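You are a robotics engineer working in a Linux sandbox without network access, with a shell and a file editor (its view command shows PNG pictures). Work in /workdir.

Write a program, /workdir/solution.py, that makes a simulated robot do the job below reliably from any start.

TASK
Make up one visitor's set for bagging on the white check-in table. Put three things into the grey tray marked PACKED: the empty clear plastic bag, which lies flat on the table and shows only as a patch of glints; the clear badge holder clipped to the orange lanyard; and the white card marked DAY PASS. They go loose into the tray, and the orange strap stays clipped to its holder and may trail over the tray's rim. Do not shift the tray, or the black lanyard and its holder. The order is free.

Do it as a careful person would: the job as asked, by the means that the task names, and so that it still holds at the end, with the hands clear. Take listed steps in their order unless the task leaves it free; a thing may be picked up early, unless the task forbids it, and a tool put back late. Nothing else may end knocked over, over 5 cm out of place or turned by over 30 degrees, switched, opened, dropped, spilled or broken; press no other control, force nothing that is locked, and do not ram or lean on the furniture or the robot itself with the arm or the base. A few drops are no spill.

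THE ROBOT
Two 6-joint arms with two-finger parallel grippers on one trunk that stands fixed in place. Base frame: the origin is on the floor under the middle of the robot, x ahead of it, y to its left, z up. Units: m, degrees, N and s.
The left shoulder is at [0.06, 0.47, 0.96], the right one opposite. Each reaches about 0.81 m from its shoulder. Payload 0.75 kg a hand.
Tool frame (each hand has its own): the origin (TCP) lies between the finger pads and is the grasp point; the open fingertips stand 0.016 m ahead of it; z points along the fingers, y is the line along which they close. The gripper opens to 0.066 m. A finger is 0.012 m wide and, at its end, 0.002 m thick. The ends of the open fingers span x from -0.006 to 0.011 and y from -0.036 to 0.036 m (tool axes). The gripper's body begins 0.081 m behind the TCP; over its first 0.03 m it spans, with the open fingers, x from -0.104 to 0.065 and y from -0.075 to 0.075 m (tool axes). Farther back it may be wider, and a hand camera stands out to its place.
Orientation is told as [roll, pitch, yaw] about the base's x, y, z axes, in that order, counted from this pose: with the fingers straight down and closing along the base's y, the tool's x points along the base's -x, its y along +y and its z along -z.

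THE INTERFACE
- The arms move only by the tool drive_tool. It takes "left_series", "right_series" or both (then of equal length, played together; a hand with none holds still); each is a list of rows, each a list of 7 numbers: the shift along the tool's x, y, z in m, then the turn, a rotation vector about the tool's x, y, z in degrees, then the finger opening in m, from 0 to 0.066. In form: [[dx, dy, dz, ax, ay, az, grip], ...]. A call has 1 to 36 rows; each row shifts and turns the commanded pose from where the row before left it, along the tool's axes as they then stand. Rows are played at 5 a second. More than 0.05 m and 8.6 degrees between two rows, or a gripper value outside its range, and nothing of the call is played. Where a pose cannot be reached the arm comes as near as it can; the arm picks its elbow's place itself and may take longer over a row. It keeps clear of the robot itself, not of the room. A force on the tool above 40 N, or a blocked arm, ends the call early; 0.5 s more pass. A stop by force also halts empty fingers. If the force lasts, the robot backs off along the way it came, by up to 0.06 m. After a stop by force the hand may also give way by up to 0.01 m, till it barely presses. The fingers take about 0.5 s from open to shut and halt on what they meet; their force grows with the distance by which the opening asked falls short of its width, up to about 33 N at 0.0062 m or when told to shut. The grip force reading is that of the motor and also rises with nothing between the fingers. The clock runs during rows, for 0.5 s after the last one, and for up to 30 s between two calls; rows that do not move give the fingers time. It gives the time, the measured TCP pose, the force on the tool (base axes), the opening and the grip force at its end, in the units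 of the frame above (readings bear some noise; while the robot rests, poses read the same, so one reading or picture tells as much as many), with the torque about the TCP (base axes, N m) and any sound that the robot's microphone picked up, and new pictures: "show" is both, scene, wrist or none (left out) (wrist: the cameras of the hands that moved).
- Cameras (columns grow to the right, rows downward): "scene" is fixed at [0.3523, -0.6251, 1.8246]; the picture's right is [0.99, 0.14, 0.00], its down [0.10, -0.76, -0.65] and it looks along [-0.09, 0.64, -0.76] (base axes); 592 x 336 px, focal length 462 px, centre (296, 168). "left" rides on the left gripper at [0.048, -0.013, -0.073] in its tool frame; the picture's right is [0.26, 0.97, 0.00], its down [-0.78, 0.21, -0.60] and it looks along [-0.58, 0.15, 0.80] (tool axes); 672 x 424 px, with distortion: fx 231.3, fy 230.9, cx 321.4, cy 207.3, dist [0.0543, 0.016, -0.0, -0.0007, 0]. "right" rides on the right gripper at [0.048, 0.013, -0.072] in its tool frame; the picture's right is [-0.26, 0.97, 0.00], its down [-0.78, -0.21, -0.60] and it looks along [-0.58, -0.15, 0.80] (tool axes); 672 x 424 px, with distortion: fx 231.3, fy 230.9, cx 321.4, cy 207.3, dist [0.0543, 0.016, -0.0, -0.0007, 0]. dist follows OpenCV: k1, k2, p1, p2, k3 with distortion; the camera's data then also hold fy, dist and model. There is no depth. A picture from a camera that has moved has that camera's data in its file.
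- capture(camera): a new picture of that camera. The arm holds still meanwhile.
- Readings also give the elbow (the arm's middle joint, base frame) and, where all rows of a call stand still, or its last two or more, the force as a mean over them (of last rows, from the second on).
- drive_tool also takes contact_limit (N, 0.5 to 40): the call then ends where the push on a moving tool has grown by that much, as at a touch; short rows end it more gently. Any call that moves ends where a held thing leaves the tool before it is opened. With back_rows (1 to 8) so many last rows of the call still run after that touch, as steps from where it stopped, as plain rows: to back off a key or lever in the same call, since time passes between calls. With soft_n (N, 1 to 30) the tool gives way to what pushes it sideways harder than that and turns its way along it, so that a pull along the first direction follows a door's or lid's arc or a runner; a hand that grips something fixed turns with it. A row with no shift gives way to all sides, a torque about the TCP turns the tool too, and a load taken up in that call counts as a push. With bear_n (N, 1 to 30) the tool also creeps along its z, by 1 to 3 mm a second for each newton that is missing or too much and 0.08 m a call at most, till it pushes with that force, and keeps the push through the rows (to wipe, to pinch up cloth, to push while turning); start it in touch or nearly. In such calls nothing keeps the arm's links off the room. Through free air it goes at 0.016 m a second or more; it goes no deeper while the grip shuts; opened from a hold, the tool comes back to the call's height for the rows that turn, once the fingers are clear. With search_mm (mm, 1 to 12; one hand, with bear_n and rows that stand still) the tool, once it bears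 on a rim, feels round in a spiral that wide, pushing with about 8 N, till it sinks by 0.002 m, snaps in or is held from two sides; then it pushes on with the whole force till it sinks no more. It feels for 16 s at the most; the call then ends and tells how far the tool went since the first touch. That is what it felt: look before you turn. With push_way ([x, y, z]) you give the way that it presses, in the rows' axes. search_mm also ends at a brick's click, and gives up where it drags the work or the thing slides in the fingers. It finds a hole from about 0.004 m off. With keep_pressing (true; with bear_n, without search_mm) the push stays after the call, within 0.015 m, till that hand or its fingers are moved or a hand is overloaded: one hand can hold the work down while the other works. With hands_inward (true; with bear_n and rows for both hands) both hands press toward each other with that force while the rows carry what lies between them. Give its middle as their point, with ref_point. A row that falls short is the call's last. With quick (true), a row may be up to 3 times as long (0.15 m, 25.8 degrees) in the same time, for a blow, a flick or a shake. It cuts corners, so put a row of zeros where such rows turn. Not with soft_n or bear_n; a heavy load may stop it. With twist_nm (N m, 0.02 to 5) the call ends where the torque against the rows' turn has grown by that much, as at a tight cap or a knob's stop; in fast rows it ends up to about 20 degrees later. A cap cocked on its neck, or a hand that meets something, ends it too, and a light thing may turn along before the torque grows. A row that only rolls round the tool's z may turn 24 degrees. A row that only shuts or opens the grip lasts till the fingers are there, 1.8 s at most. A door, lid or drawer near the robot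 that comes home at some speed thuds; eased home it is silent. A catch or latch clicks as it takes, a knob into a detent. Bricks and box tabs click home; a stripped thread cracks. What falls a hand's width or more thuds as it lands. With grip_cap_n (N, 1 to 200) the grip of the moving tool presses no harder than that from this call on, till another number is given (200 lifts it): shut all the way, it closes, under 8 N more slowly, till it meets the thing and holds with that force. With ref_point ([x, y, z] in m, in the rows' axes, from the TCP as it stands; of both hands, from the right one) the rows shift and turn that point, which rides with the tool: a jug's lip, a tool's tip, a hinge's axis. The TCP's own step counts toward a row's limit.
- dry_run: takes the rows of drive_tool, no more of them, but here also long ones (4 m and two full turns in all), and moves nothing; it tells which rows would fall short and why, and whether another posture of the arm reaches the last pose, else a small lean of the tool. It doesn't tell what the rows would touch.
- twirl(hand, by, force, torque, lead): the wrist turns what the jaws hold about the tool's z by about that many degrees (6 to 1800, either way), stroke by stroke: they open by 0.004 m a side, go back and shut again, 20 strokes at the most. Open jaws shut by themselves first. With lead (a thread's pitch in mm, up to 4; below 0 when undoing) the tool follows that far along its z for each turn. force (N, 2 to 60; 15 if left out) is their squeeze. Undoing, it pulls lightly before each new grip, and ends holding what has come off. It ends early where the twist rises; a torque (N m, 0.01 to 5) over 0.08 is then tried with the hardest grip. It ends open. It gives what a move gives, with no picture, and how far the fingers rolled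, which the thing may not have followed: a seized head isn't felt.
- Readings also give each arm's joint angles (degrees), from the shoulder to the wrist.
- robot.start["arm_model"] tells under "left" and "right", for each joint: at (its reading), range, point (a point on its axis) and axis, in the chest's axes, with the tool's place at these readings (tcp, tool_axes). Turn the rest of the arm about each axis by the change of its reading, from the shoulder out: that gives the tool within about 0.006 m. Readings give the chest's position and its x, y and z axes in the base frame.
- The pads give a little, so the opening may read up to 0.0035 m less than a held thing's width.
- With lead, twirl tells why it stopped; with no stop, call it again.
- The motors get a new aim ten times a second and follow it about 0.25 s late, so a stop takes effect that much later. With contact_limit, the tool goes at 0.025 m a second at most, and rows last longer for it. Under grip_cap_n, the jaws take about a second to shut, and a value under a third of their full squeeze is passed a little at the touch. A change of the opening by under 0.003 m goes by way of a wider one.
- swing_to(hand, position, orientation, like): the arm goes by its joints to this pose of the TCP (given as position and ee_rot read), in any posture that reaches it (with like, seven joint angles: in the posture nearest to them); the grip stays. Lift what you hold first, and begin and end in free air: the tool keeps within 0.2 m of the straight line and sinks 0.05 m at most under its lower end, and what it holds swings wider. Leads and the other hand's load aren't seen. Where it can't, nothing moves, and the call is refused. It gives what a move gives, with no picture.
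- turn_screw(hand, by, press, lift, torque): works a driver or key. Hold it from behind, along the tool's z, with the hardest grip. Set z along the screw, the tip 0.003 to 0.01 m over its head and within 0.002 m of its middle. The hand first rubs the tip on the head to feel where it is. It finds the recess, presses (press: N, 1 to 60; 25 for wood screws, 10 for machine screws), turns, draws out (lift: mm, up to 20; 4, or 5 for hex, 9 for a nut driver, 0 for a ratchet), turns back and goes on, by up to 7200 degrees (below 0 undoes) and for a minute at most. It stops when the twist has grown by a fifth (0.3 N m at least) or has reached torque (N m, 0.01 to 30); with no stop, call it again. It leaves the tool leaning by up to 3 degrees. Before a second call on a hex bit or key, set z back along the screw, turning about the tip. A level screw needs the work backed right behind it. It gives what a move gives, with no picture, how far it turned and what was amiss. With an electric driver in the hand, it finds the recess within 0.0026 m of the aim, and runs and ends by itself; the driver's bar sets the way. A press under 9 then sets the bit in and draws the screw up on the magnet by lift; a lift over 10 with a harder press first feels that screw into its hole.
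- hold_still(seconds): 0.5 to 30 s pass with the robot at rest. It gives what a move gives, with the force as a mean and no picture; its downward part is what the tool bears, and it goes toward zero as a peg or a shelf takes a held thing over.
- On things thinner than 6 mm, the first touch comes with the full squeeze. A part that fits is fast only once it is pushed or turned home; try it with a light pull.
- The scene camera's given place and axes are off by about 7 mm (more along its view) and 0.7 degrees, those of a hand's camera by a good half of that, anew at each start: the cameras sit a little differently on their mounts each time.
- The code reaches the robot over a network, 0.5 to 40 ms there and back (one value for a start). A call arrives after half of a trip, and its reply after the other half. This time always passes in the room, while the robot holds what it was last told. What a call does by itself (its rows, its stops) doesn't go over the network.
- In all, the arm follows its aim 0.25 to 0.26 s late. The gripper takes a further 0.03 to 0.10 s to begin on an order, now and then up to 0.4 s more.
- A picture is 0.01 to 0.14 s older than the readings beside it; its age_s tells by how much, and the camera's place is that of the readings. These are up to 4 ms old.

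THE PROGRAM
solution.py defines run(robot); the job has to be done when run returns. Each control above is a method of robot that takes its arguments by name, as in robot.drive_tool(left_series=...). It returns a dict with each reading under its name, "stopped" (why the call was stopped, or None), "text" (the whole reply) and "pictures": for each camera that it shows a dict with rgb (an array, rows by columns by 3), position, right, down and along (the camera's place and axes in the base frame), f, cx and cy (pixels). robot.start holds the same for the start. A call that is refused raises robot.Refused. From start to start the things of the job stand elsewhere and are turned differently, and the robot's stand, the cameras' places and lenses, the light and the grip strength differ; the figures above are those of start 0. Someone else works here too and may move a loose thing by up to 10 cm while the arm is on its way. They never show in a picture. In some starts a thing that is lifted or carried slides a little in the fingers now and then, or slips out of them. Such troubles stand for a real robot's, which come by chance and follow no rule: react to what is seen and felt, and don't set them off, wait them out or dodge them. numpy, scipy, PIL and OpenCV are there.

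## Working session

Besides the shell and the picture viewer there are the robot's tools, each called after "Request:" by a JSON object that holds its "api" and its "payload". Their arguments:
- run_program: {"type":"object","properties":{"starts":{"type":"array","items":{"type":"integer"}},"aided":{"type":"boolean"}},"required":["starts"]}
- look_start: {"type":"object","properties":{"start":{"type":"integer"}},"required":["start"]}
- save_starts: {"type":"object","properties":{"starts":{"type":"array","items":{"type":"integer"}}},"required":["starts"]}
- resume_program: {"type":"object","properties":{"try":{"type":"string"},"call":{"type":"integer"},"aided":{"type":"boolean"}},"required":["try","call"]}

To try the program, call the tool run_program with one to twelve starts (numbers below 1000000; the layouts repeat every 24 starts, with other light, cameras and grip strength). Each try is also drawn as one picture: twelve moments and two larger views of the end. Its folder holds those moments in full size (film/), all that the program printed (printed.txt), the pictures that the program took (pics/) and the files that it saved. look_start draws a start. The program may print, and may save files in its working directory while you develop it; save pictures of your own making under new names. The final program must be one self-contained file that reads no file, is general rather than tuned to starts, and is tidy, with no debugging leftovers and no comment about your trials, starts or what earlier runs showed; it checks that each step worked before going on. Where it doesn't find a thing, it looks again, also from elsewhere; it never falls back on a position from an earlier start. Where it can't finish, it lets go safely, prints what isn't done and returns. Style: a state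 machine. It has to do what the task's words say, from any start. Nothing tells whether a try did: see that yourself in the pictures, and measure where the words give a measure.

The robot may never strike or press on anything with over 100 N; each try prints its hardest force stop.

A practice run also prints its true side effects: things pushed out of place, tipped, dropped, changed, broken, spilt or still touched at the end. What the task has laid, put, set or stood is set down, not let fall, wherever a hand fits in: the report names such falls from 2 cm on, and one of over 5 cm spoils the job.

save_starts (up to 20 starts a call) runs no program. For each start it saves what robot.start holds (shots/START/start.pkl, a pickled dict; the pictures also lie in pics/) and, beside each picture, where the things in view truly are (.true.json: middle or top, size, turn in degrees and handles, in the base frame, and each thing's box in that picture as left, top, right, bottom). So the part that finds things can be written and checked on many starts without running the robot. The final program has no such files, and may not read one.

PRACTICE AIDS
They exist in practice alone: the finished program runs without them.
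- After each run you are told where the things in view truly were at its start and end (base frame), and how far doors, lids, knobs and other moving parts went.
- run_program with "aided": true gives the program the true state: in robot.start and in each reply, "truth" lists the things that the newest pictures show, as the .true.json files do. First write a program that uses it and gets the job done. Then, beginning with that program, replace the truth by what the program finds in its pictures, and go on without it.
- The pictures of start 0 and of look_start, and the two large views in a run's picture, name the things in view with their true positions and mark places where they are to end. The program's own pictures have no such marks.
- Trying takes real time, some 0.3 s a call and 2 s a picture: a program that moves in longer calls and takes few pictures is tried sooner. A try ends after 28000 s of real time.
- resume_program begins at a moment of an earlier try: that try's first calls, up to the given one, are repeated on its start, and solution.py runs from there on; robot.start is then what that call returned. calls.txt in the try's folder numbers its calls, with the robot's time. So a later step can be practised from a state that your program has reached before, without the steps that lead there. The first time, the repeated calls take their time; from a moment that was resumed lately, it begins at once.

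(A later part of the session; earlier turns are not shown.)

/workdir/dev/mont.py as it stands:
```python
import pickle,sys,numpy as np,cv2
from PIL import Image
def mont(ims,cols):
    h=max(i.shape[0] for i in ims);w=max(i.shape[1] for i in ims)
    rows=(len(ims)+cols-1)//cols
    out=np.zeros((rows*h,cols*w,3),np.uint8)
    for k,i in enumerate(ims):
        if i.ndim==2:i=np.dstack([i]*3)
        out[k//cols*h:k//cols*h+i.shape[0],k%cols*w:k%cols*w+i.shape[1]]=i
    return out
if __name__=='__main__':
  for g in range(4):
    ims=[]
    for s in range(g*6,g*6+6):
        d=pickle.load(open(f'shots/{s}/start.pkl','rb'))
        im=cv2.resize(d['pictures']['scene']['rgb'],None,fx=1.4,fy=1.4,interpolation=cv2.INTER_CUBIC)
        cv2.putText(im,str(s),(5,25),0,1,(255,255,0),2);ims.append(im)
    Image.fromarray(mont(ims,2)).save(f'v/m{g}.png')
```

Request:
{"api": "run_program", "payload": {"starts": [6,12,13,14,15,16], "aided": true}}

```text
start 6: the program ran to its end; ended at 154 s after 87 calls; force stops 0; side effects: none; picture: runs/018_start6/film.png
truly, at the start (base frame, m): plastic bag middle [0.668, 0.263, 0.941], its own corners [[0.728, 0.197, 0.943], [0.752, 0.294, 0.941], [0.609, 0.329, 0.94], [0.585, 0.232, 0.941]], 100% lying open; packed tray middle [0.45, 0.082, 0.965], turned -6.0 degrees; orange lanyard's badge holder middle [0.382, -0.13, 0.942], turned 180.0 degrees; day pass middle [0.432, 0.321, 0.94], turned -83.0 degrees; tape crimp middle [0.473, -0.113, 0.942], turned to -0.6 degrees (shut -170.0, open 170.0); orange lanyard middle [0.488, -0.111, 0.947], its own corners [[0.491, -0.116, 0.941], [0.491, -0.116, 0.943], [0.484, -0.098, 0.943], [0.484, -0.098, 0.941]], 75% lying open
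truly, at the end (base frame, m): plastic bag middle [0.431, 0.096, 0.955], its own corners [[0.436, 0.018, 0.957], [0.504, 0.085, 0.944], [0.422, 0.161, 0.979], [0.362, 0.123, 0.957]], 64% lying open; packed tray middle [0.45, 0.082, 0.965], turned -6.0 degrees; orange lanyard's badge holder middle [0.458, 0.09, 0.962], turned -140.0 degrees; day pass middle [0.479, 0.085, 0.943], turned -91.0 degrees; swivel ring middle [0.499, 0.146, 0.948], turned to 170.8 degrees (shut 0.0, open 360.0); tape crimp middle [0.497, 0.14, 0.946], turned to -164.1 degrees (shut -170.0, open 170.0)
truly, parts that move: tape crimp turns from -170 (shut) to 170 (open) degrees: -0.6 at the start, -164.1 to -0.6 on the way, -164.1 at the end; swivel ring turns from 0 (shut) to 360 (open) degrees: 0 at the start, 0 to 170.8 on the way, 170.8 at the end; tape crimp turns from -170 (shut) to 170 (open) degrees: -0.6 at the start, -0.6 to -0.6 on the way, -0.6 at the end; tape crimp turns from -170 (shut) to 170 (open) degrees: -0.3 at the start, -0.3 to -0.3 on the way, -0.3 at the end; snap hook turns from -75 (shut) to 143 (open) degrees: 137.5 at the start, 137.5 to 137.5 on the way, 137.5 at the end; swivel ring turns from 0 (shut) to 360 (open) degrees: 0 at the start, 0 to 0 on the way, 0 at the end; swivel ring turns from 0 (shut) to 360 (open) degrees: 0 at the start, 0 to 0 on the way, 0 at the end; swivel ring turns from 0 (shut) to 360 (open) degrees: -0.5 at the start, -0.5 to -0.5 on the way, -0.5 at the end
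The day pass is in the tray.
The plastic bag is in the tray.
The orange lanyard's badge holder is in the tray.

start 12: the program ran to its end; ended at 153 s after 84 calls; force stops 0; side effects: none; picture: runs/018_start12/film.png
truly, at the start (base frame, m): plastic bag middle [0.618, 0.213, 0.941], its own corners [[0.678, 0.147, 0.943], [0.702, 0.244, 0.941], [0.559, 0.279, 0.94], [0.535, 0.182, 0.941]], 100% lying open; packed tray middle [0.46, 0.04, 0.965], turned -90.0 degrees; orange lanyard's badge holder middle [0.332, -0.18, 0.942], turned 180.0 degrees; day pass middle [0.393, 0.314, 0.94], turned -38.0 degrees; swivel ring middle [0.405, -0.17, 0.942], turned to 0.0 degrees (shut 0.0, open 360.0); tape crimp middle [0.423, -0.163, 0.942], turned to -0.6 degrees (shut -170.0, open 170.0); orange lanyard middle [0.438, -0.161, 0.947], its own corners [[0.441, -0.166, 0.941], [0.441, -0.166, 0.943], [0.434, -0.148, 0.943], [0.434, -0.148, 0.941]], 75% lying open; short black lanyard middle [0.641, -0.324, 0.947], its own corners [[0.653, -0.23, 0.944], [0.671, -0.238, 0.946], [0.653, -0.23, 0.946], [0.671, -0.238, 0.944]], 80% lying open
truly, at the end (base frame, m): plastic bag middle [0.422, 0.03, 0.956], its own corners [[0.491, -0.02, 0.953], [0.481, 0.078, 0.944], [0.359, 0.069, 0.954], [0.364, 0.005, 0.991]], 73% lying open; packed tray middle [0.46, 0.04, 0.965], turned -90.0 degrees; orange lanyard's badge holder middle [0.465, 0.052, 0.955], turned -167.0 degrees; day pass middle [0.484, 0.022, 0.943], turned -40.0 degrees; short black lanyard middle [0.641, -0.324, 0.947], its own corners [[0.653, -0.23, 0.944], [0.671, -0.238, 0.946], [0.653, -0.23, 0.946], [0.671, -0.238, 0.944]], 80% lying open
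truly, parts that move: swivel ring turns from 0 (shut) to 360 (open) degrees: 0 at the start, 0 to 0 on the way, 0 at the end; tape crimp turns from -170 (shut) to 170 (open) degrees: -0.6 at the start, -0.6 to -0.3 on the way, -0.3 at the end; swivel ring turns from 0 (shut) to 360 (open) degrees: 0 at the start, 0 to 0 on the way, 0 at the end; snap hook turns from -75 (shut) to 143 (open) degrees: 137.5 at the start, 137.5 to 137.5 on the way, 137.5 at the end; swivel ring turns from 0 (shut) to 360 (open) degrees: 0 at the start, 0 to 0 on the way, 0 at the end; tape crimp turns from -170 (shut) to 170 (open) degrees: -0.6 at the start, -0.6 to -0.3 on the way, -0.3 at the end; tape crimp turns from -170 (shut) to 170 (open) degrees: -0.3 at the start, -0.3 to -0.3 on the way, -0.3 at the end; tape crimp turns from -170 (shut) to 170 (open) degrees: -38.5 at the start, -38.5 to -38.5 on the way, -38.5 at the end
The day pass is in the tray.
The plastic bag is in the tray.
The orange lanyard's badge holder is in the tray.

start 13: the program ran to its end; ended at 154 s after 85 calls; force stops 0; side effects: none; picture: runs/018_start13/film.png
truly, at the start (base frame, m): plastic bag middle [0.618, 0.213, 0.941], its own corners [[0.678, 0.147, 0.943], [0.702, 0.244, 0.941], [0.559, 0.279, 0.94], [0.535, 0.182, 0.941]], 100% lying open; packed tray middle [0.425, 0.007, 0.965], turned -75.0 degrees; orange lanyard's badge holder middle [0.332, -0.18, 0.942], turned 180.0 degrees; day pass middle [0.391, 0.283, 0.94], turned -140.0 degrees; swivel ring middle [0.405, -0.17, 0.942], turned to 0.0 degrees (shut 0.0, open 360.0); tape crimp middle [0.423, -0.163, 0.942], turned to -0.6 degrees (shut -170.0, open 170.0); orange lanyard middle [0.438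, -0.161, 0.947], its own corners [[0.441, -0.166, 0.941], [0.441, -0.166, 0.943], [0.434, -0.148, 0.943], [0.434, -0.148, 0.941]], 75% lying open; short black lanyard middle [0.641, -0.324, 0.947], its own corners [[0.653, -0.23, 0.944], [0.671, -0.238, 0.946], [0.653, -0.23, 0.946], [0.671, -0.238, 0.944]], 80% lying open
truly, at the end (base frame, m): plastic bag middle [0.391, 0.011, 0.957], its own corners [[0.473, -0.001, 0.944], [0.417, 0.081, 0.943], [0.319, 0.021, 0.973], [0.346, -0.039, 0.982]], 67% lying open; packed tray middle [0.425, 0.007, 0.965], turned -75.0 degrees; orange lanyard's badge holder middle [0.437, 0.03, 0.957], turned 173.0 degrees; day pass middle [0.452, 0.002, 0.943], turned -135.0 degrees; short black lanyard middle [0.641, -0.324, 0.947], its own corners [[0.653, -0.23, 0.944], [0.671, -0.238, 0.946], [0.653, -0.23, 0.946], [0.671, -0.238, 0.944]], 80% lying open
truly, parts that move: swivel ring turns from 0 (shut) to 360 (open) degrees: 0 at the start, 0 to 0 on the way, 0 at the end; tape crimp turns from -170 (shut) to 170 (open) degrees: -0.6 at the start, -0.6 to -0.6 on the way, -0.6 at the end; snap hook turns from -75 (shut) to 143 (open) degrees: 137.5 at the start, 137.5 to 137.5 on the way, 137.5 at the end; swivel ring turns from 0 (shut) to 360 (open) degrees: 0 at the start, 0 to 0 on the way, 0 at the end; swivel ring turns from 0 (shut) to 360 (open) degrees: 0 at the start, 0 to 0 on the way, 0 at the end; tape crimp turns from -170 (shut) to 170 (open) degrees: -0.6 at the start, -0.6 to -0.6 on the way, -0.6 at the end; tape crimp turns from -170 (shut) to 170 (open) degrees: -0.3 at the start, -0.3 to -0.3 on the way, -0.3 at the end; tape crimp turns from -170 (shut) to 170 (open) degrees: -0.3 at the start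, -0.3 to -0.3 on the way, -0.3 at the end
The day pass is in the tray.
The plastic bag is in the tray.
The orange lanyard's badge holder is in the tray.

start 14: the program ran to its end; ended at 154 s after 87 calls; force stops 0; side effects: none; picture: runs/018_start14/film.png
truly, at the start (base frame, m): plastic bag middle [0.568, 0.163, 0.941], its own corners [[0.628, 0.097, 0.943], [0.652, 0.194, 0.941], [0.509, 0.229, 0.94], [0.485, 0.132, 0.941]], 100% lying open; packed tray middle [0.395, -0.015, 0.965], turned 89.0 degrees; orange lanyard's badge holder middle [0.282, -0.23, 0.942], turned 180.0 degrees; day pass middle [0.348, 0.355, 0.94], turned -74.0 degrees; swivel ring middle [0.355, -0.22, 0.942], turned to 0.0 degrees (shut 0.0, open 360.0); tape crimp middle [0.373, -0.213, 0.942], turned to -0.6 degrees (shut -170.0, open 170.0); orange lanyard middle [0.388, -0.211, 0.947], its own corners [[0.391, -0.216, 0.941], [0.391, -0.216, 0.943], [0.384, -0.198, 0.943], [0.384, -0.198, 0.941]], 75% lying open; short black lanyard middle [0.591, -0.374, 0.947], its own corners [[0.603, -0.28, 0.944], [0.621, -0.288, 0.946], [0.603, -0.28, 0.946], [0.621, -0.288, 0.944]], 80% lying open; tape crimp middle [0.618, -0.269, 0.945], turned to -0.3 degrees (shut -170.0, open 170.0); swivel ring middle [0.626, -0.252, 0.945], turned to 0.0 degrees (shut 0.0, open 360.0)
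truly, at the end (base frame, m): plastic bag middle [0.367, -0.008, 0.959], its own corners [[0.424, -0.065, 0.944], [0.427, 0.032, 0.944], [0.33, 0.031, 1.006], [0.298, -0.006, 0.975]], 65% lying open; packed tray middle [0.395, -0.015, 0.965], turned 89.0 degrees; orange lanyard's badge holder middle [0.419, -0.01, 0.956], turned 173.0 degrees; day pass middle [0.417, -0.008, 0.943], turned -102.0 degrees; short black lanyard middle [0.591, -0.374, 0.947], its own corners [[0.603, -0.28, 0.944], [0.621, -0.288, 0.946], [0.603, -0.28, 0.946], [0.621, -0.288, 0.944]], 80% lying open; orange lanyard middle [0.459, -0.137, 0.958], its own corners [[0.461, -0.08, 0.944], [0.461, -0.08, 0.946], [0.481, -0.077, 0.946], [0.481, -0.077, 0.944]], 56% lying open; tape crimp middle [0.618, -0.269, 0.945], turned to -0.3 degrees (shut -170.0, open 170.0)
truly, parts that move: swivel ring turns from 0 (shut) to 360 (open) degrees: 0 at the start, -1.5 to 0 on the way, -1.5 at the end; tape crimp turns from -170 (shut) to 170 (open) degrees: -0.6 at the start, -0.6 to -0.3 on the way, -0.3 at the end; tape crimp turns from -170 (shut) to 170 (open) degrees: -0.3 at the start, -0.3 to -0.3 on the way, -0.3 at the end; swivel ring turns from 0 (shut) to 360 (open) degrees: 0 at the start, 0 to 0 on the way, 0 at the end; snap hook turns from -75 (shut) to 143 (open) degrees: 137.5 at the start, 137.5 to 137.5 on the way, 137.5 at the end; swivel ring turns from 0 (shut) to 360 (open) degrees: -4 at the start, -4 to -4 on the way, -4 at the end; tape crimp turns from -170 (shut) to 170 (open) degrees: -43.7 at the start, -43.7 to -43.7 on the way, -43.7 at the end; swivel ring turns from 0 (shut) to 360 (open) degrees: 95.4 at the start, 95.4 to 95.4 on the way, 95.4 at the end
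The day pass is in the tray.
The plastic bag is in the tray.
The orange lanyard's badge holder is in the tray.

start 15: the program ran to its end; ended at 157 s after 88 calls; force stops 0; side effects: none; picture: runs/018_start15/film.png
truly, at the start (base frame, m): plastic bag middle [0.568, 0.163, 0.941], its own corners [[0.628, 0.097, 0.943], [0.652, 0.194, 0.941], [0.509, 0.229, 0.94], [0.485, 0.132, 0.941]], 100% lying open; packed tray middle [0.41, -0.01, 0.965], turned -90.0 degrees; orange lanyard's badge holder middle [0.282, -0.23, 0.942], turned 180.0 degrees; day pass middle [0.314, 0.301, 0.94], turned -116.0 degrees; swivel ring middle [0.355, -0.22, 0.942], turned to 0.0 degrees (shut 0.0, open 360.0); tape crimp middle [0.373, -0.213, 0.942], turned to -0.6 degrees (shut -170.0, open 170.0); orange lanyard middle [0.388, -0.211, 0.947], its own corners [[0.391, -0.216, 0.941], [0.391, -0.216, 0.943], [0.384, -0.198, 0.943], [0.384, -0.198, 0.941]], 75% lying open; short black lanyard middle [0.591, -0.374, 0.947], its own corners [[0.603, -0.28, 0.944], [0.621, -0.288, 0.946], [0.603, -0.28, 0.946], [0.621, -0.288, 0.944]], 80% lying open; tape crimp middle [0.618, -0.269, 0.945], turned to -0.3 degrees (shut -170.0, open 170.0)
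truly, at the end (base frame, m): plastic bag middle [0.381, 0.001, 0.953], its own corners [[0.437, -0.062, 0.945], [0.448, 0.036, 0.945], [0.337, 0.048, 0.979], [0.305, -0.007, 0.955]], 74% lying open; packed tray middle [0.41, -0.01, 0.965], turned -90.0 degrees; orange lanyard's badge holder middle [0.427, -0.007, 0.955], turned -177.0 degrees; day pass middle [0.443, -0.025, 0.943], turned -117.0 degrees; short black lanyard middle [0.591, -0.374, 0.947], its own corners [[0.603, -0.28, 0.944], [0.621, -0.288, 0.946], [0.603, -0.28, 0.946], [0.621, -0.288, 0.944]], 80% lying open; orange lanyard middle [0.437, -0.128, 0.958], its own corners [[0.472, -0.036, 0.964], [0.473, -0.037, 0.964], [0.477, -0.041, 0.945], [0.476, -0.04, 0.945]], 66% lying open; tape crimp middle [0.618, -0.269, 0.945], turned to -0.3 degrees (shut -170.0, open 170.0)
truly, parts that move: swivel ring turns from 0 (shut) to 360 (open) degrees: 0 at the start, 0 to 0 on the way, 0 at the end; tape crimp turns from -170 (shut) to 170 (open) degrees: -0.6 at the start, -0.6 to -0.3 on the way, -0.3 at the end; tape crimp turns from -170 (shut) to 170 (open) degrees: -0.3 at the start, -0.3 to -0.3 on the way, -0.3 at the end; swivel ring turns from 0 (shut) to 360 (open) degrees: 0 at the start, -1.5 to 0 on the way, -1.5 at the end; swivel ring turns from 0 (shut) to 360 (open) degrees: 0 at the start, 0 to 0 on the way, 0 at the end; snap hook turns from -75 (shut) to 143 (open) degrees: 137.5 at the start, 137.5 to 137.5 on the way, 137.5 at the end; swivel ring turns from 0 (shut) to 360 (open) degrees: -3.3 at the start, -3.3 to -3.3 on the way, -3.3 at the end; tape crimp turns from -170 (shut) to 170 (open) degrees: -40.8 at the start, -40.8 to -40.8 on the way, -40.8 at the end
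The day pass is in the tray.
The plastic bag is in the tray.
The orange lanyard's badge holder is in the tray.

start 16: the program ran to its end; ended at 169 s after 94 calls; force stops 0; side effects: none; picture: runs/018_start16/film.png
truly, at the start (base frame, m): plastic bag middle [0.618, 0.213, 0.941], its own corners [[0.678, 0.147, 0.943], [0.702, 0.244, 0.941], [0.559, 0.279, 0.94], [0.535, 0.182, 0.941]], 100% lying open; packed tray middle [0.502, 0.032, 0.965], turned -88.0 degrees; orange lanyard's badge holder middle [0.332, -0.18, 0.942], turned 180.0 degrees; day pass middle [0.444, 0.357, 0.94], turned -177.0 degrees; swivel ring middle [0.405, -0.17, 0.942], turned to 0.0 degrees (shut 0.0, open 360.0); tape crimp middle [0.423, -0.163, 0.942], turned to -0.6 degrees (shut -170.0, open 170.0); orange lanyard middle [0.438, -0.161, 0.947], its own corners [[0.441, -0.166, 0.941], [0.441, -0.166, 0.943], [0.434, -0.148, 0.943], [0.434, -0.148, 0.941]], 75% lying open; short black lanyard middle [0.641, -0.324, 0.947], its own corners [[0.653, -0.23, 0.944], [0.671, -0.238, 0.946], [0.653, -0.23, 0.946], [0.671, -0.238, 0.944]], 80% lying open
truly, at the end (base frame, m): plastic bag middle [0.497, 0.029, 0.957], its own corners [[0.579, 0.024, 0.968], [0.523, 0.099, 0.943], [0.426, 0.047, 0.951], [0.452, -0.022, 0.993]], 72% lying open; packed tray middle [0.502, 0.032, 0.965], turned -88.0 degrees; orange lanyard's badge holder middle [0.504, 0.057, 0.957], turned -173.0 degrees; day pass middle [0.529, 0.032, 0.943], turned -180.0 degrees; short black lanyard middle [0.641, -0.324, 0.947], its own corners [[0.653, -0.23, 0.944], [0.671, -0.238, 0.946], [0.653, -0.23, 0.946], [0.671, -0.238, 0.944]], 80% lying open
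truly, parts that move: swivel ring turns from 0 (shut) to 360 (open) degrees: 0 at the start, 0 to 0 on the way, 0 at the end; tape crimp turns from -170 (shut) to 170 (open) degrees: -0.6 at the start, -0.6 to -0.6 on the way, -0.6 at the end; swivel ring turns from 0 (shut) to 360 (open) degrees: 0 at the start, 0 to 0 on the way, 0 at the end; snap hook turns from -75 (shut) to 143 (open) degrees: 137.5 at the start, 137.5 to 137.5 on the way, 137.5 at the end; swivel ring turns from 0 (shut) to 360 (open) degrees: 0 at the start, 0 to 0 on the way, 0 at the end; tape crimp turns from -170 (shut) to 170 (open) degrees: -0.6 at the start, -0.6 to -0.6 on the way, -0.6 at the end; tape crimp turns from -170 (shut) to 170 (open) degrees: -0.3 at the start, -0.3 to -0.3 on the way, -0.3 at the end; tape crimp turns from -170 (shut) to 170 (open) degrees: -0.3 at the start, -0.3 to -0.3 on the way, -0.3 at the end
The day pass is in the tray.
The plastic bag is in the tray.
The orange lanyard's badge holder is in the tray.
```

```bash
cd /workdir && cat dev/ends.py; python dev/ends.py 018 0.6; ls runs/018_start6 runs/018_start6/film; cat dev/lg.py
```

```text
"""last hand picture of each start of a run"""
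import sys,glob;sys.path.insert(0,'/workdir/dev')
from mont import mont
from PIL import Image
import numpy as np,cv2
ims=[]
for d in sorted(glob.glob(f'/workdir/runs/{sys.argv[1]}_*')):
    f=sorted(glob.glob(d+'/film/*.png' if sys.argv[3:] else d+'/pics/*.png'))[-1]
    im=np.array(Image.open(f).convert('RGB'));im=(255*(im/255)**.8).astype(np.uint8);im=cv2.resize(im,None,fx=float(sys.argv[2]),fy=float(sys.argv[2]),interpolation=cv2.INTER_AREA);cv2.putText(im,d.split('/')[-1],(4,14),0,.5,(255,255,0),1);ims.append(im)
Image.fromarray(mont(ims,2 if len(ims)<5 else 3)).save('/workdir/v/a.png')
runs/018_start6:
calls.txt
film
film.png
log.txt
pics
printed.txt
rec.pkl
solution.py

runs/018_start6/film:
00_0s.png
01_1s.png
02_21s.png
03_33s.png
04_46s.png
05_65s.png
06_76s.png
07_95s.png
08_101s.png
09_118s.png
10_145s.png
11_154s.png
"""compact log: python dev/lg.py RUN [level]  0: states+problems, 1: +vision, 2: all"""
import sys,glob,re
lv=int(sys.argv[2]) if sys.argv[2:] else 0
for d in sorted(glob.glob(f'/workdir/runs/{sys.argv[1]}')+glob.glob(f'/workdir/runs/{sys.argv[1]}_*')):
    out='=== '+d.split('/')[-1]
    for l in open(d+'/log.txt'):
        l=l.strip().replace(', ',' ')
        if l.startswith('##'):
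            if not re.match('## (CHOOSE|SURVEY|SEARCH|CONFIRM)',l):out+='\n'+re.sub(r' +',' ',l[3:]).replace('thing ','')
            else: out+=' <'+l.split()[1][:4]+'>'
        elif ' snap ' in l:
            if 'scene' in l or lv>1: out+='\n   '+l
        elif ' capture ' in l: out+=' |'+l.replace(' capture ','')[:-3] if lv else ''
        elif l.startswith('follow'):
            t=l.split();out+=f' {t[1][0]}{t[3]}/{t[5]}'+(f's{t[7]}' if float(t[7])>5 else '') if lv else ''
        elif l.startswith('unmoved'): out+='u%d'%float(l.split()[1]) if lv and float(l.split()[1])>5 else ''
        elif re.match('(card|holder|tray|bag) ',l): out+=' '+l[0].upper()+l.split()[-1] if lv else ''
        elif re.match(r'\d+ [lr] ',l): out+='\n   '+l if lv>1 or not re.search(r'g=[-\d.]+$',l) else ''
        elif l.startswith('lag'): out+=' '+l if lv>2 else ''
        else: out+='\n'+l
    print(out,'\n',open(d+'/printed.txt').read().replace(' is in the tray.\n',' ok;'))
```

View /workdir/v/a.png

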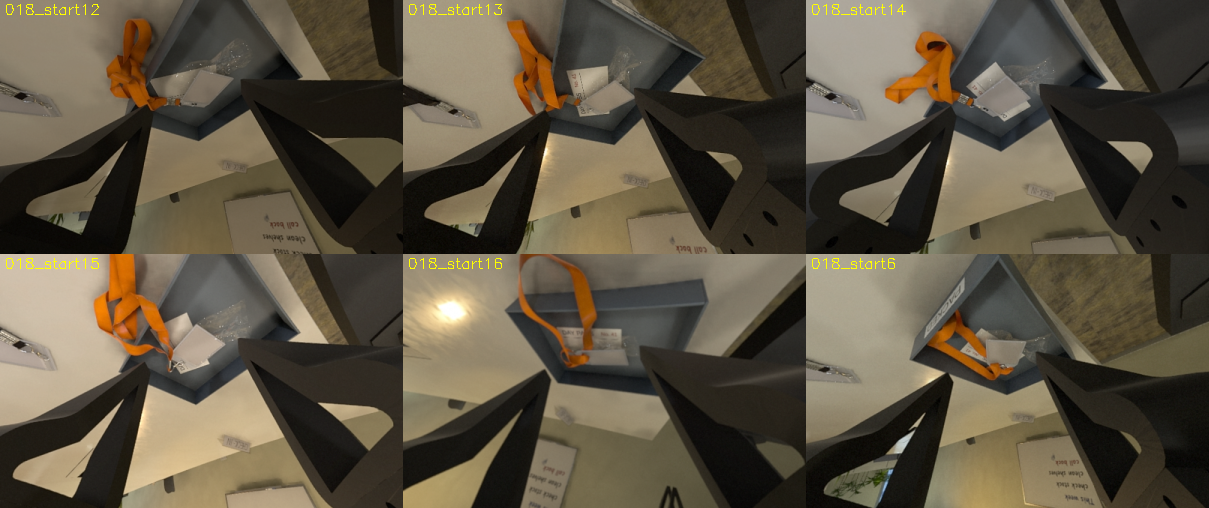

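Request:
{"api": "run_program", "payload": {"starts": [17,18,20,21,22,23], "aided": true}}

```text
start 17: the program ran to its end; ended at 155 s after 87 calls; force stops 0; side effects: none; picture: runs/019_start17/film.png
truly, at the start (base frame, m): plastic bag middle [0.618, 0.213, 0.941], its own corners [[0.678, 0.147, 0.943], [0.702, 0.244, 0.941], [0.559, 0.279, 0.94], [0.535, 0.182, 0.941]], 100% lying open; packed tray middle [0.46, 0.04, 0.965], turned -90.0 degrees; orange lanyard's badge holder middle [0.332, -0.18, 0.942], turned 180.0 degrees; day pass middle [0.432, 0.347, 0.94], turned 6.0 degrees; swivel ring middle [0.405, -0.17, 0.942], turned to 0.0 degrees (shut 0.0, open 360.0); tape crimp middle [0.423, -0.163, 0.942], turned to -0.6 degrees (shut -170.0, open 170.0); orange lanyard middle [0.438, -0.161, 0.947], its own corners [[0.441, -0.166, 0.941], [0.441, -0.166, 0.943], [0.434, -0.148, 0.943], [0.434, -0.148, 0.941]], 75% lying open; short black lanyard middle [0.641, -0.324, 0.947], its own corners [[0.653, -0.23, 0.944], [0.671, -0.238, 0.946], [0.653, -0.23, 0.946], [0.671, -0.238, 0.944]], 80% lying open
truly, at the end (base frame, m): plastic bag middle [0.439, 0.044, 0.954], its own corners [[0.518, 0.031, 0.948], [0.462, 0.11, 0.943], [0.367, 0.061, 0.949], [0.413, -0.012, 0.977]], 69% lying open; packed tray middle [0.46, 0.04, 0.965], turned -90.0 degrees; orange lanyard's badge holder middle [0.474, 0.046, 0.965], turned -160.0 degrees; day pass middle [0.488, 0.047, 0.943], turned 1.0 degrees; short black lanyard middle [0.641, -0.324, 0.947], its own corners [[0.653, -0.23, 0.944], [0.671, -0.238, 0.946], [0.653, -0.23, 0.946], [0.671, -0.238, 0.944]], 80% lying open
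truly, parts that move: swivel ring turns from 0 (shut) to 360 (open) degrees: 0 at the start, 0 to 1.7 on the way, 1.7 at the end; tape crimp turns from -170 (shut) to 170 (open) degrees: -0.6 at the start, -0.6 to -0.3 on the way, -0.3 at the end; tape crimp turns from -170 (shut) to 170 (open) degrees: -0.6 at the start, -0.7 to -0.6 on the way, -0.7 at the end; tape crimp turns from -170 (shut) to 170 (open) degrees: -0.3 at the start, -0.3 to -0.3 on the way, -0.3 at the end; snap hook turns from -75 (shut) to 143 (open) degrees: 137.5 at the start, 137.5 to 137.5 on the way, 137.5 at the end; tape crimp turns from -170 (shut) to 170 (open) degrees: -37.8 at the start, -37.8 to -37.8 on the way, -37.8 at the end; tape crimp turns from -170 (shut) to 170 (open) degrees: 13.1 at the start, 13.1 to 13.1 on the way, 13.1 at the end; tape crimp turns from -170 (shut) to 170 (open) degrees: 152.2 at the start, 152.2 to 152.2 on the way, 152.2 at the end
The day pass is in the tray.
The plastic bag is in the tray.
The orange lanyard's badge holder is in the tray.

start 18: the program ran to its end; ended at 154 s after 88 calls; force stops 0; side effects: none; picture: runs/019_start18/film.png
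truly, at the start (base frame, m): plastic bag middle [0.568, 0.163, 0.941], its own corners [[0.628, 0.097, 0.943], [0.652, 0.194, 0.941], [0.509, 0.229, 0.94], [0.485, 0.132, 0.941]], 100% lying open; packed tray middle [0.379, -0.027, 0.965], turned -88.0 degrees; orange lanyard's badge holder middle [0.282, -0.23, 0.942], turned 180.0 degrees; day pass middle [0.358, 0.319, 0.94], turned 60.0 degrees; swivel ring middle [0.355, -0.22, 0.942], turned to 0.0 degrees (shut 0.0, open 360.0); tape crimp middle [0.373, -0.213, 0.942], turned to -0.6 degrees (shut -170.0, open 170.0); orange lanyard middle [0.388, -0.211, 0.947], its own corners [[0.391, -0.216, 0.941], [0.391, -0.216, 0.943], [0.384, -0.198, 0.943], [0.384, -0.198, 0.941]], 75% lying open; short black lanyard middle [0.591, -0.374, 0.947], its own corners [[0.603, -0.28, 0.944], [0.621, -0.288, 0.946], [0.603, -0.28, 0.946], [0.621, -0.288, 0.944]], 80% lying open
truly, at the end (base frame, m): plastic bag middle [0.343, -0.021, 0.958], its own corners [[0.425, -0.032, 0.949], [0.366, 0.046, 0.954], [0.279, -0.012, 0.99], [0.296, -0.072, 0.972]], 67% lying open; packed tray middle [0.379, -0.027, 0.965], turned -88.0 degrees; orange lanyard's badge holder middle [0.392, -0.033, 0.96], turned -178.0 degrees; day pass middle [0.386, -0.033, 0.943], turned 74.0 degrees; short black lanyard middle [0.591, -0.374, 0.947], its own corners [[0.603, -0.28, 0.944], [0.621, -0.288, 0.946], [0.603, -0.28, 0.946], [0.621, -0.288, 0.944]], 80% lying open; tape crimp middle [0.618, -0.269, 0.945], turned to -0.3 degrees (shut -170.0, open 170.0); orange lanyard middle [0.434, -0.089, 0.959], its own corners [[0.447, -0.037, 0.946], [0.447, -0.037, 0.944], [0.437, -0.02, 0.944], [0.437, -0.02, 0.946]], 60% lying open
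truly, parts that move: swivel ring turns from 0 (shut) to 360 (open) degrees: 0 at the start, 0 to 0 on the way, 0 at the end; tape crimp turns from -170 (shut) to 170 (open) degrees: -0.6 at the start, -0.6 to -0.3 on the way, -0.3 at the end; tape crimp turns from -170 (shut) to 170 (open) degrees: -0.6 at the start, -0.6 to -0.3 on the way, -0.3 at the end; tape crimp turns from -170 (shut) to 170 (open) degrees: -0.3 at the start, -0.3 to -0.3 on the way, -0.3 at the end; swivel ring turns from 0 (shut) to 360 (open) degrees: 0 at the start, 0 to 0 on the way, 0 at the end; swivel ring turns from 0 (shut) to 360 (open) degrees: 0 at the start, 0 to 0 on the way, 0 at the end; snap hook turns from -75 (shut) to 143 (open) degrees: 137.5 at the start, 137.5 to 137.5 on the way, 137.5 at the end; tape crimp turns from -170 (shut) to 170 (open) degrees: -40.8 at the start, -40.8 to -40.8 on the way, -40.8 at the end
The day pass is in the tray.
The plastic bag is in the tray.
The orange lanyard's badge holder is in the tray.

start 20: the program ran to its end; ended at 162 s after 89 calls; force stops 0; side effects: none; picture: runs/019_start20/film.png
truly, at the start (base frame, m): plastic bag middle [0.568, 0.163, 0.941], its own corners [[0.628, 0.097, 0.943], [0.652, 0.194, 0.941], [0.509, 0.229, 0.94], [0.485, 0.132, 0.941]], 100% lying open; packed tray middle [0.37, -0.007, 0.965], turned -1.0 degrees; orange lanyard's badge holder middle [0.282, -0.23, 0.942], turned 180.0 degrees; day pass middle [0.386, 0.287, 0.94], turned 51.0 degrees; swivel ring middle [0.355, -0.22, 0.942], turned to 0.0 degrees (shut 0.0, open 360.0); tape crimp middle [0.373, -0.213, 0.942], turned to -0.6 degrees (shut -170.0, open 170.0); orange lanyard middle [0.388,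 -0.211, 0.947], its own corners [[0.391, -0.216, 0.941], [0.391, -0.216, 0.943], [0.384, -0.198, 0.943], [0.384, -0.198, 0.941]], 75% lying open; short black lanyard middle [0.591, -0.374, 0.947], its own corners [[0.603, -0.28, 0.944], [0.621, -0.288, 0.946], [0.603, -0.28, 0.946], [0.621, -0.288, 0.944]], 80% lying open; tape crimp middle [0.618, -0.269, 0.945], turned to -0.3 degrees (shut -170.0, open 170.0)
truly, at the end (base frame, m): plastic bag middle [0.372, -0.018, 0.965], its own corners [[0.33, -0.088, 0.952], [0.424, -0.06, 0.944], [0.413, 0.014, 1.004], [0.348, 0.049, 0.987]], 64% lying open; packed tray middle [0.37, -0.007, 0.965], turned -1.0 degrees; orange lanyard's badge holder middle [0.399, -0.062, 0.956], turned -161.0 degrees; day pass middle [0.388, -0.03, 0.943], turned 8.0 degrees; short black lanyard middle [0.591, -0.374, 0.947], its own corners [[0.603, -0.28, 0.944], [0.621, -0.288, 0.946], [0.603, -0.28, 0.946], [0.621, -0.288, 0.944]], 80% lying open; orange lanyard middle [0.429, -0.138, 0.96], its own corners [[0.434, -0.039, 0.945], [0.434, -0.039, 0.946], [0.453, -0.045, 0.946], [0.453, -0.045, 0.945]], 49% lying open; tape crimp middle [0.618, -0.269, 0.945], turned to -0.3 degrees (shut -170.0, open 170.0)
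truly, parts that move: swivel ring turns from 0 (shut) to 360 (open) degrees: 0 at the start, 0 to 0 on the way, 0 at the end; tape crimp turns from -170 (shut) to 170 (open) degrees: -0.6 at the start, -0.6 to -0.4 on the way, -0.4 at the end; tape crimp turns from -170 (shut) to 170 (open) degrees: -0.3 at the start, -0.3 to -0.3 on the way, -0.3 at the end; swivel ring turns from 0 (shut) to 360 (open) degrees: 0 at the start, 0 to 0 on the way, 0 at the end; swivel ring turns from 0 (shut) to 360 (open) degrees: 0 at the start, 0 to 0 on the way, 0 at the end; snap hook turns from -75 (shut) to 143 (open) degrees: 137.5 at the start, 137.5 to 137.5 on the way, 137.5 at the end; tape crimp turns from -170 (shut) to 170 (open) degrees: -0.3 at the start, -0.3 to -0.3 on the way, -0.3 at the end; tape crimp turns from -170 (shut) to 170 (open) degrees: -37.8 at the start, -37.8 to -37.8 on the way, -37.8 at the end
The day pass is in the tray.
The plastic bag is in the tray.
The orange lanyard's badge holder is in the tray.

start 21: the program ran to its end; ended at 204 s after 116 calls; force stops 0; side effects: none; picture: runs/019_start21/film.png
truly, at the start (base frame, m): plastic bag middle [0.568, 0.163, 0.941], its own corners [[0.628, 0.097, 0.943], [0.652, 0.194, 0.941], [0.509, 0.229, 0.94], [0.485, 0.132, 0.941]], 100% lying open; packed tray middle [0.446, -0.031, 0.965], turned 103.0 degrees; orange lanyard's badge holder middle [0.282, -0.23, 0.942], turned 180.0 degrees; day pass middle [0.361, 0.298, 0.94], turned -161.0 degrees; swivel ring middle [0.355, -0.22, 0.942], turned to 0.0 degrees (shut 0.0, open 360.0); tape crimp middle [0.373, -0.213, 0.942], turned to -0.6 degrees (shut -170.0, open 170.0); orange lanyard middle [0.388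, -0.211, 0.947], its own corners [[0.391, -0.216, 0.941], [0.391, -0.216, 0.943], [0.384, -0.198, 0.943], [0.384, -0.198, 0.941]], 75% lying open
truly, at the end (base frame, m): plastic bag middle [0.417, -0.062, 0.958], its own corners [[0.49, -0.099, 0.961], [0.462, -0.005, 0.95], [0.342, -0.042, 0.975], [0.38, -0.098, 0.991]], 64% lying open; packed tray middle [0.446, -0.031, 0.965], turned 103.0 degrees; orange lanyard's badge holder middle [0.45, -0.02, 0.956], turned -176.0 degrees; day pass middle [0.474, -0.037, 0.943], turned -172.0 degrees; short black lanyard middle [0.591, -0.374, 0.947], its own corners [[0.603, -0.28, 0.944], [0.621, -0.288, 0.946], [0.603, -0.28, 0.946], [0.621, -0.288, 0.944]], 80% lying open; orange lanyard middle [0.452, -0.147, 0.962], its own corners [[0.523, -0.075, 0.946], [0.523, -0.075, 0.945], [0.503, -0.081, 0.945], [0.503, -0.081, 0.946]], 52% lying open; tape crimp middle [0.618, -0.269, 0.945], turned to -0.3 degrees (shut -170.0, open 170.0)
truly, parts that move: swivel ring turns from 0 (shut) to 360 (open) degrees: 0 at the start, 0 to 0 on the way, 0 at the end; tape crimp turns from -170 (shut) to 170 (open) degrees: -0.6 at the start, -0.6 to -0.3 on the way, -0.3 at the end; tape crimp turns from -170 (shut) to 170 (open) degrees: -0.6 at the start, -0.6 to -0.6 on the way, -0.6 at the end; tape crimp turns from -170 (shut) to 170 (open) degrees: -0.3 at the start, -0.3 to -0.3 on the way, -0.3 at the end; snap hook turns from -75 (shut) to 143 (open) degrees: 137.5 at the start, 137.5 to 137.5 on the way, 137.5 at the end; swivel ring turns from 0 (shut) to 360 (open) degrees: 0 at the start, 0 to 0 on the way, 0 at the end; swivel ring turns from 0 (shut) to 360 (open) degrees: 0 at the start, 0 to 0 on the way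, 0 at the end; tape crimp turns from -170 (shut) to 170 (open) degrees: -0.2 at the start, -0.2 to -0.2 on the way, -0.2 at the end
search (plastic bag): it is not in sight
The day pass is in the tray.
The plastic bag is in the tray.
The orange lanyard's badge holder is in the tray.

start 22: the program ran to its end; ended at 156 s after 87 calls; force stops 0; side effects: none; picture: runs/019_start22/film.png
truly, at the start (base frame, m): plastic bag middle [0.568, 0.213, 0.941], its own corners [[0.628, 0.147, 0.943], [0.652, 0.244, 0.941], [0.509, 0.279, 0.94], [0.485, 0.182, 0.941]], 100% lying open; packed tray middle [0.41, 0.04, 0.965], turned -90.0 degrees; orange lanyard's badge holder middle [0.282, -0.18, 0.942], turned 180.0 degrees; day pass middle [0.314, 0.225, 0.94], turned -82.0 degrees; swivel ring middle [0.355, -0.17, 0.942], turned to 0.0 degrees (shut 0.0, open 360.0); tape crimp middle [0.373, -0.163, 0.942], turned to -0.6 degrees (shut -170.0, open 170.0); orange lanyard middle [0.388, -0.161, 0.947], its own corners [[0.391, -0.166, 0.941], [0.391, -0.166, 0.943], [0.384, -0.148, 0.943], [0.384, -0.148, 0.941]], 75% lying open; short black lanyard middle [0.591, -0.324, 0.947], its own corners [[0.603, -0.23, 0.944], [0.621, -0.238, 0.946], [0.603, -0.23, 0.946], [0.621, -0.238, 0.944]], 80% lying open
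truly, at the end (base frame, m): plastic bag middle [0.391, 0.041, 0.952], its own corners [[0.444, -0.008, 0.952], [0.446, 0.088, 0.944], [0.321, 0.074, 0.968], [0.343, -0.008, 0.948]], 66% lying open; packed tray middle [0.41, 0.04, 0.965], turned -90.0 degrees; orange lanyard's badge holder middle [0.421, 0.055, 0.96], turned -156.0 degrees; day pass middle [0.434, 0.042, 0.943], turned -85.0 degrees; short black lanyard middle [0.591, -0.324, 0.947], its own corners [[0.603, -0.23, 0.944], [0.621, -0.238, 0.946], [0.603, -0.23, 0.946], [0.621, -0.238, 0.944]], 80% lying open
truly, parts that move: swivel ring turns from 0 (shut) to 360 (open) degrees: 0 at the start, 0 to 0 on the way, 0 at the end; tape crimp turns from -170 (shut) to 170 (open) degrees: -0.6 at the start, -0.6 to -0.6 on the way, -0.6 at the end; snap hook turns from -75 (shut) to 143 (open) degrees: 137.5 at the start, 137.5 to 137.5 on the way, 137.5 at the end; tape crimp turns from -170 (shut) to 170 (open) degrees: -0.6 at the start, -0.6 to -0.6 on the way, -0.6 at the end; tape crimp turns from -170 (shut) to 170 (open) degrees: -0.3 at the start, -0.3 to -0.3 on the way, -0.3 at the end; tape crimp turns from -170 (shut) to 170 (open) degrees: -0.2 at the start, -0.2 to -0.2 on the way, -0.2 at the end; tape crimp turns from -170 (shut) to 170 (open) degrees: -40.9 at the start, -40.9 to -40.9 on the way, -40.9 at the end; tape crimp turns from -170 (shut) to 170 (open) degrees: -4.6 at the start, -4.6 to -4.6 on the way, -4.6 at the end
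The day pass is in the tray.
The plastic bag is in the tray.
The orange lanyard's badge holder is in the tray.

start 23: the program ran to its end; ended at 149 s after 84 calls; force stops 0; side effects: none; picture: runs/019_start23/film.png
truly, at the start (base frame, m): plastic bag middle [0.618, 0.263, 0.941], its own corners [[0.678, 0.197, 0.943], [0.702, 0.294, 0.941], [0.559, 0.329, 0.94], [0.535, 0.232, 0.941]], 100% lying open; packed tray middle [0.42, 0.038, 0.965], turned -89.0 degrees; orange lanyard's badge holder middle [0.331, -0.131, 0.942], turned 178.0 degrees; day pass middle [0.374, 0.369, 0.94], turned -75.0 degrees; swivel ring middle [0.403, -0.122, 0.942], turned to 0.0 degrees (shut 0.0, open 360.0); tape crimp middle [0.421, -0.115, 0.942], turned to -0.6 degrees (shut -170.0, open 170.0); orange lanyard middle [0.437, -0.112, 0.947], its own corners [[0.44, -0.118, 0.941], [0.44, -0.118, 0.943], [0.432, -0.1, 0.943], [0.432, -0.1, 0.941]], 75% lying open; short black lanyard middle [0.641, -0.274, 0.947], its own corners [[0.653, -0.18, 0.944], [0.671, -0.188, 0.946], [0.653, -0.18, 0.946], [0.671, -0.188, 0.944]], 80% lying open
truly, at the end (base frame, m): plastic bag middle [0.417, 0.039, 0.952], its own corners [[0.494, 0.008, 0.944], [0.457, 0.097, 0.948], [0.355, 0.076, 0.958], [0.354, 0.005, 0.959]], 66% lying open; packed tray middle [0.42, 0.038, 0.965], turned -89.0 degrees; orange lanyard's badge holder middle [0.43, 0.028, 0.961], turned -161.0 degrees; day pass middle [0.442, 0.043, 0.943], turned -85.0 degrees; short black lanyard middle [0.641, -0.274, 0.947], its own corners [[0.653, -0.18, 0.944], [0.671, -0.188, 0.946], [0.653, -0.18, 0.946], [0.671, -0.188, 0.944]], 80% lying open
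truly, parts that move: swivel ring turns from 0 (shut) to 360 (open) degrees: 0 at the start, 0 to 0 on the way, 0 at the end; tape crimp turns from -170 (shut) to 170 (open) degrees: -0.6 at the start, -0.6 to -0.6 on the way, -0.6 at the end; swivel ring turns from 0 (shut) to 360 (open) degrees: 0 at the start, 0 to 0 on the way, 0 at the end; swivel ring turns from 0 (shut) to 360 (open) degrees: 0 at the start, 0 to 0 on the way, 0 at the end; tape crimp turns from -170 (shut) to 170 (open) degrees: -0.6 at the start, -0.6 to -0.6 on the way, -0.6 at the end; tape crimp turns from -170 (shut) to 170 (open) degrees: -0.3 at the start, -0.3 to -0.3 on the way, -0.3 at the end; snap hook turns from -75 (shut) to 143 (open) degrees: 137.5 at the start, 137.5 to 137.5 on the way, 137.5 at the end; tape crimp turns from -170 (shut) to 170 (open) degrees: -0.3 at the start, -0.3 to -0.3 on the way, -0.3 at the end
The day pass is in the tray.
The plastic bag is in the tray.
The orange lanyard's badge holder is in the tray.
```

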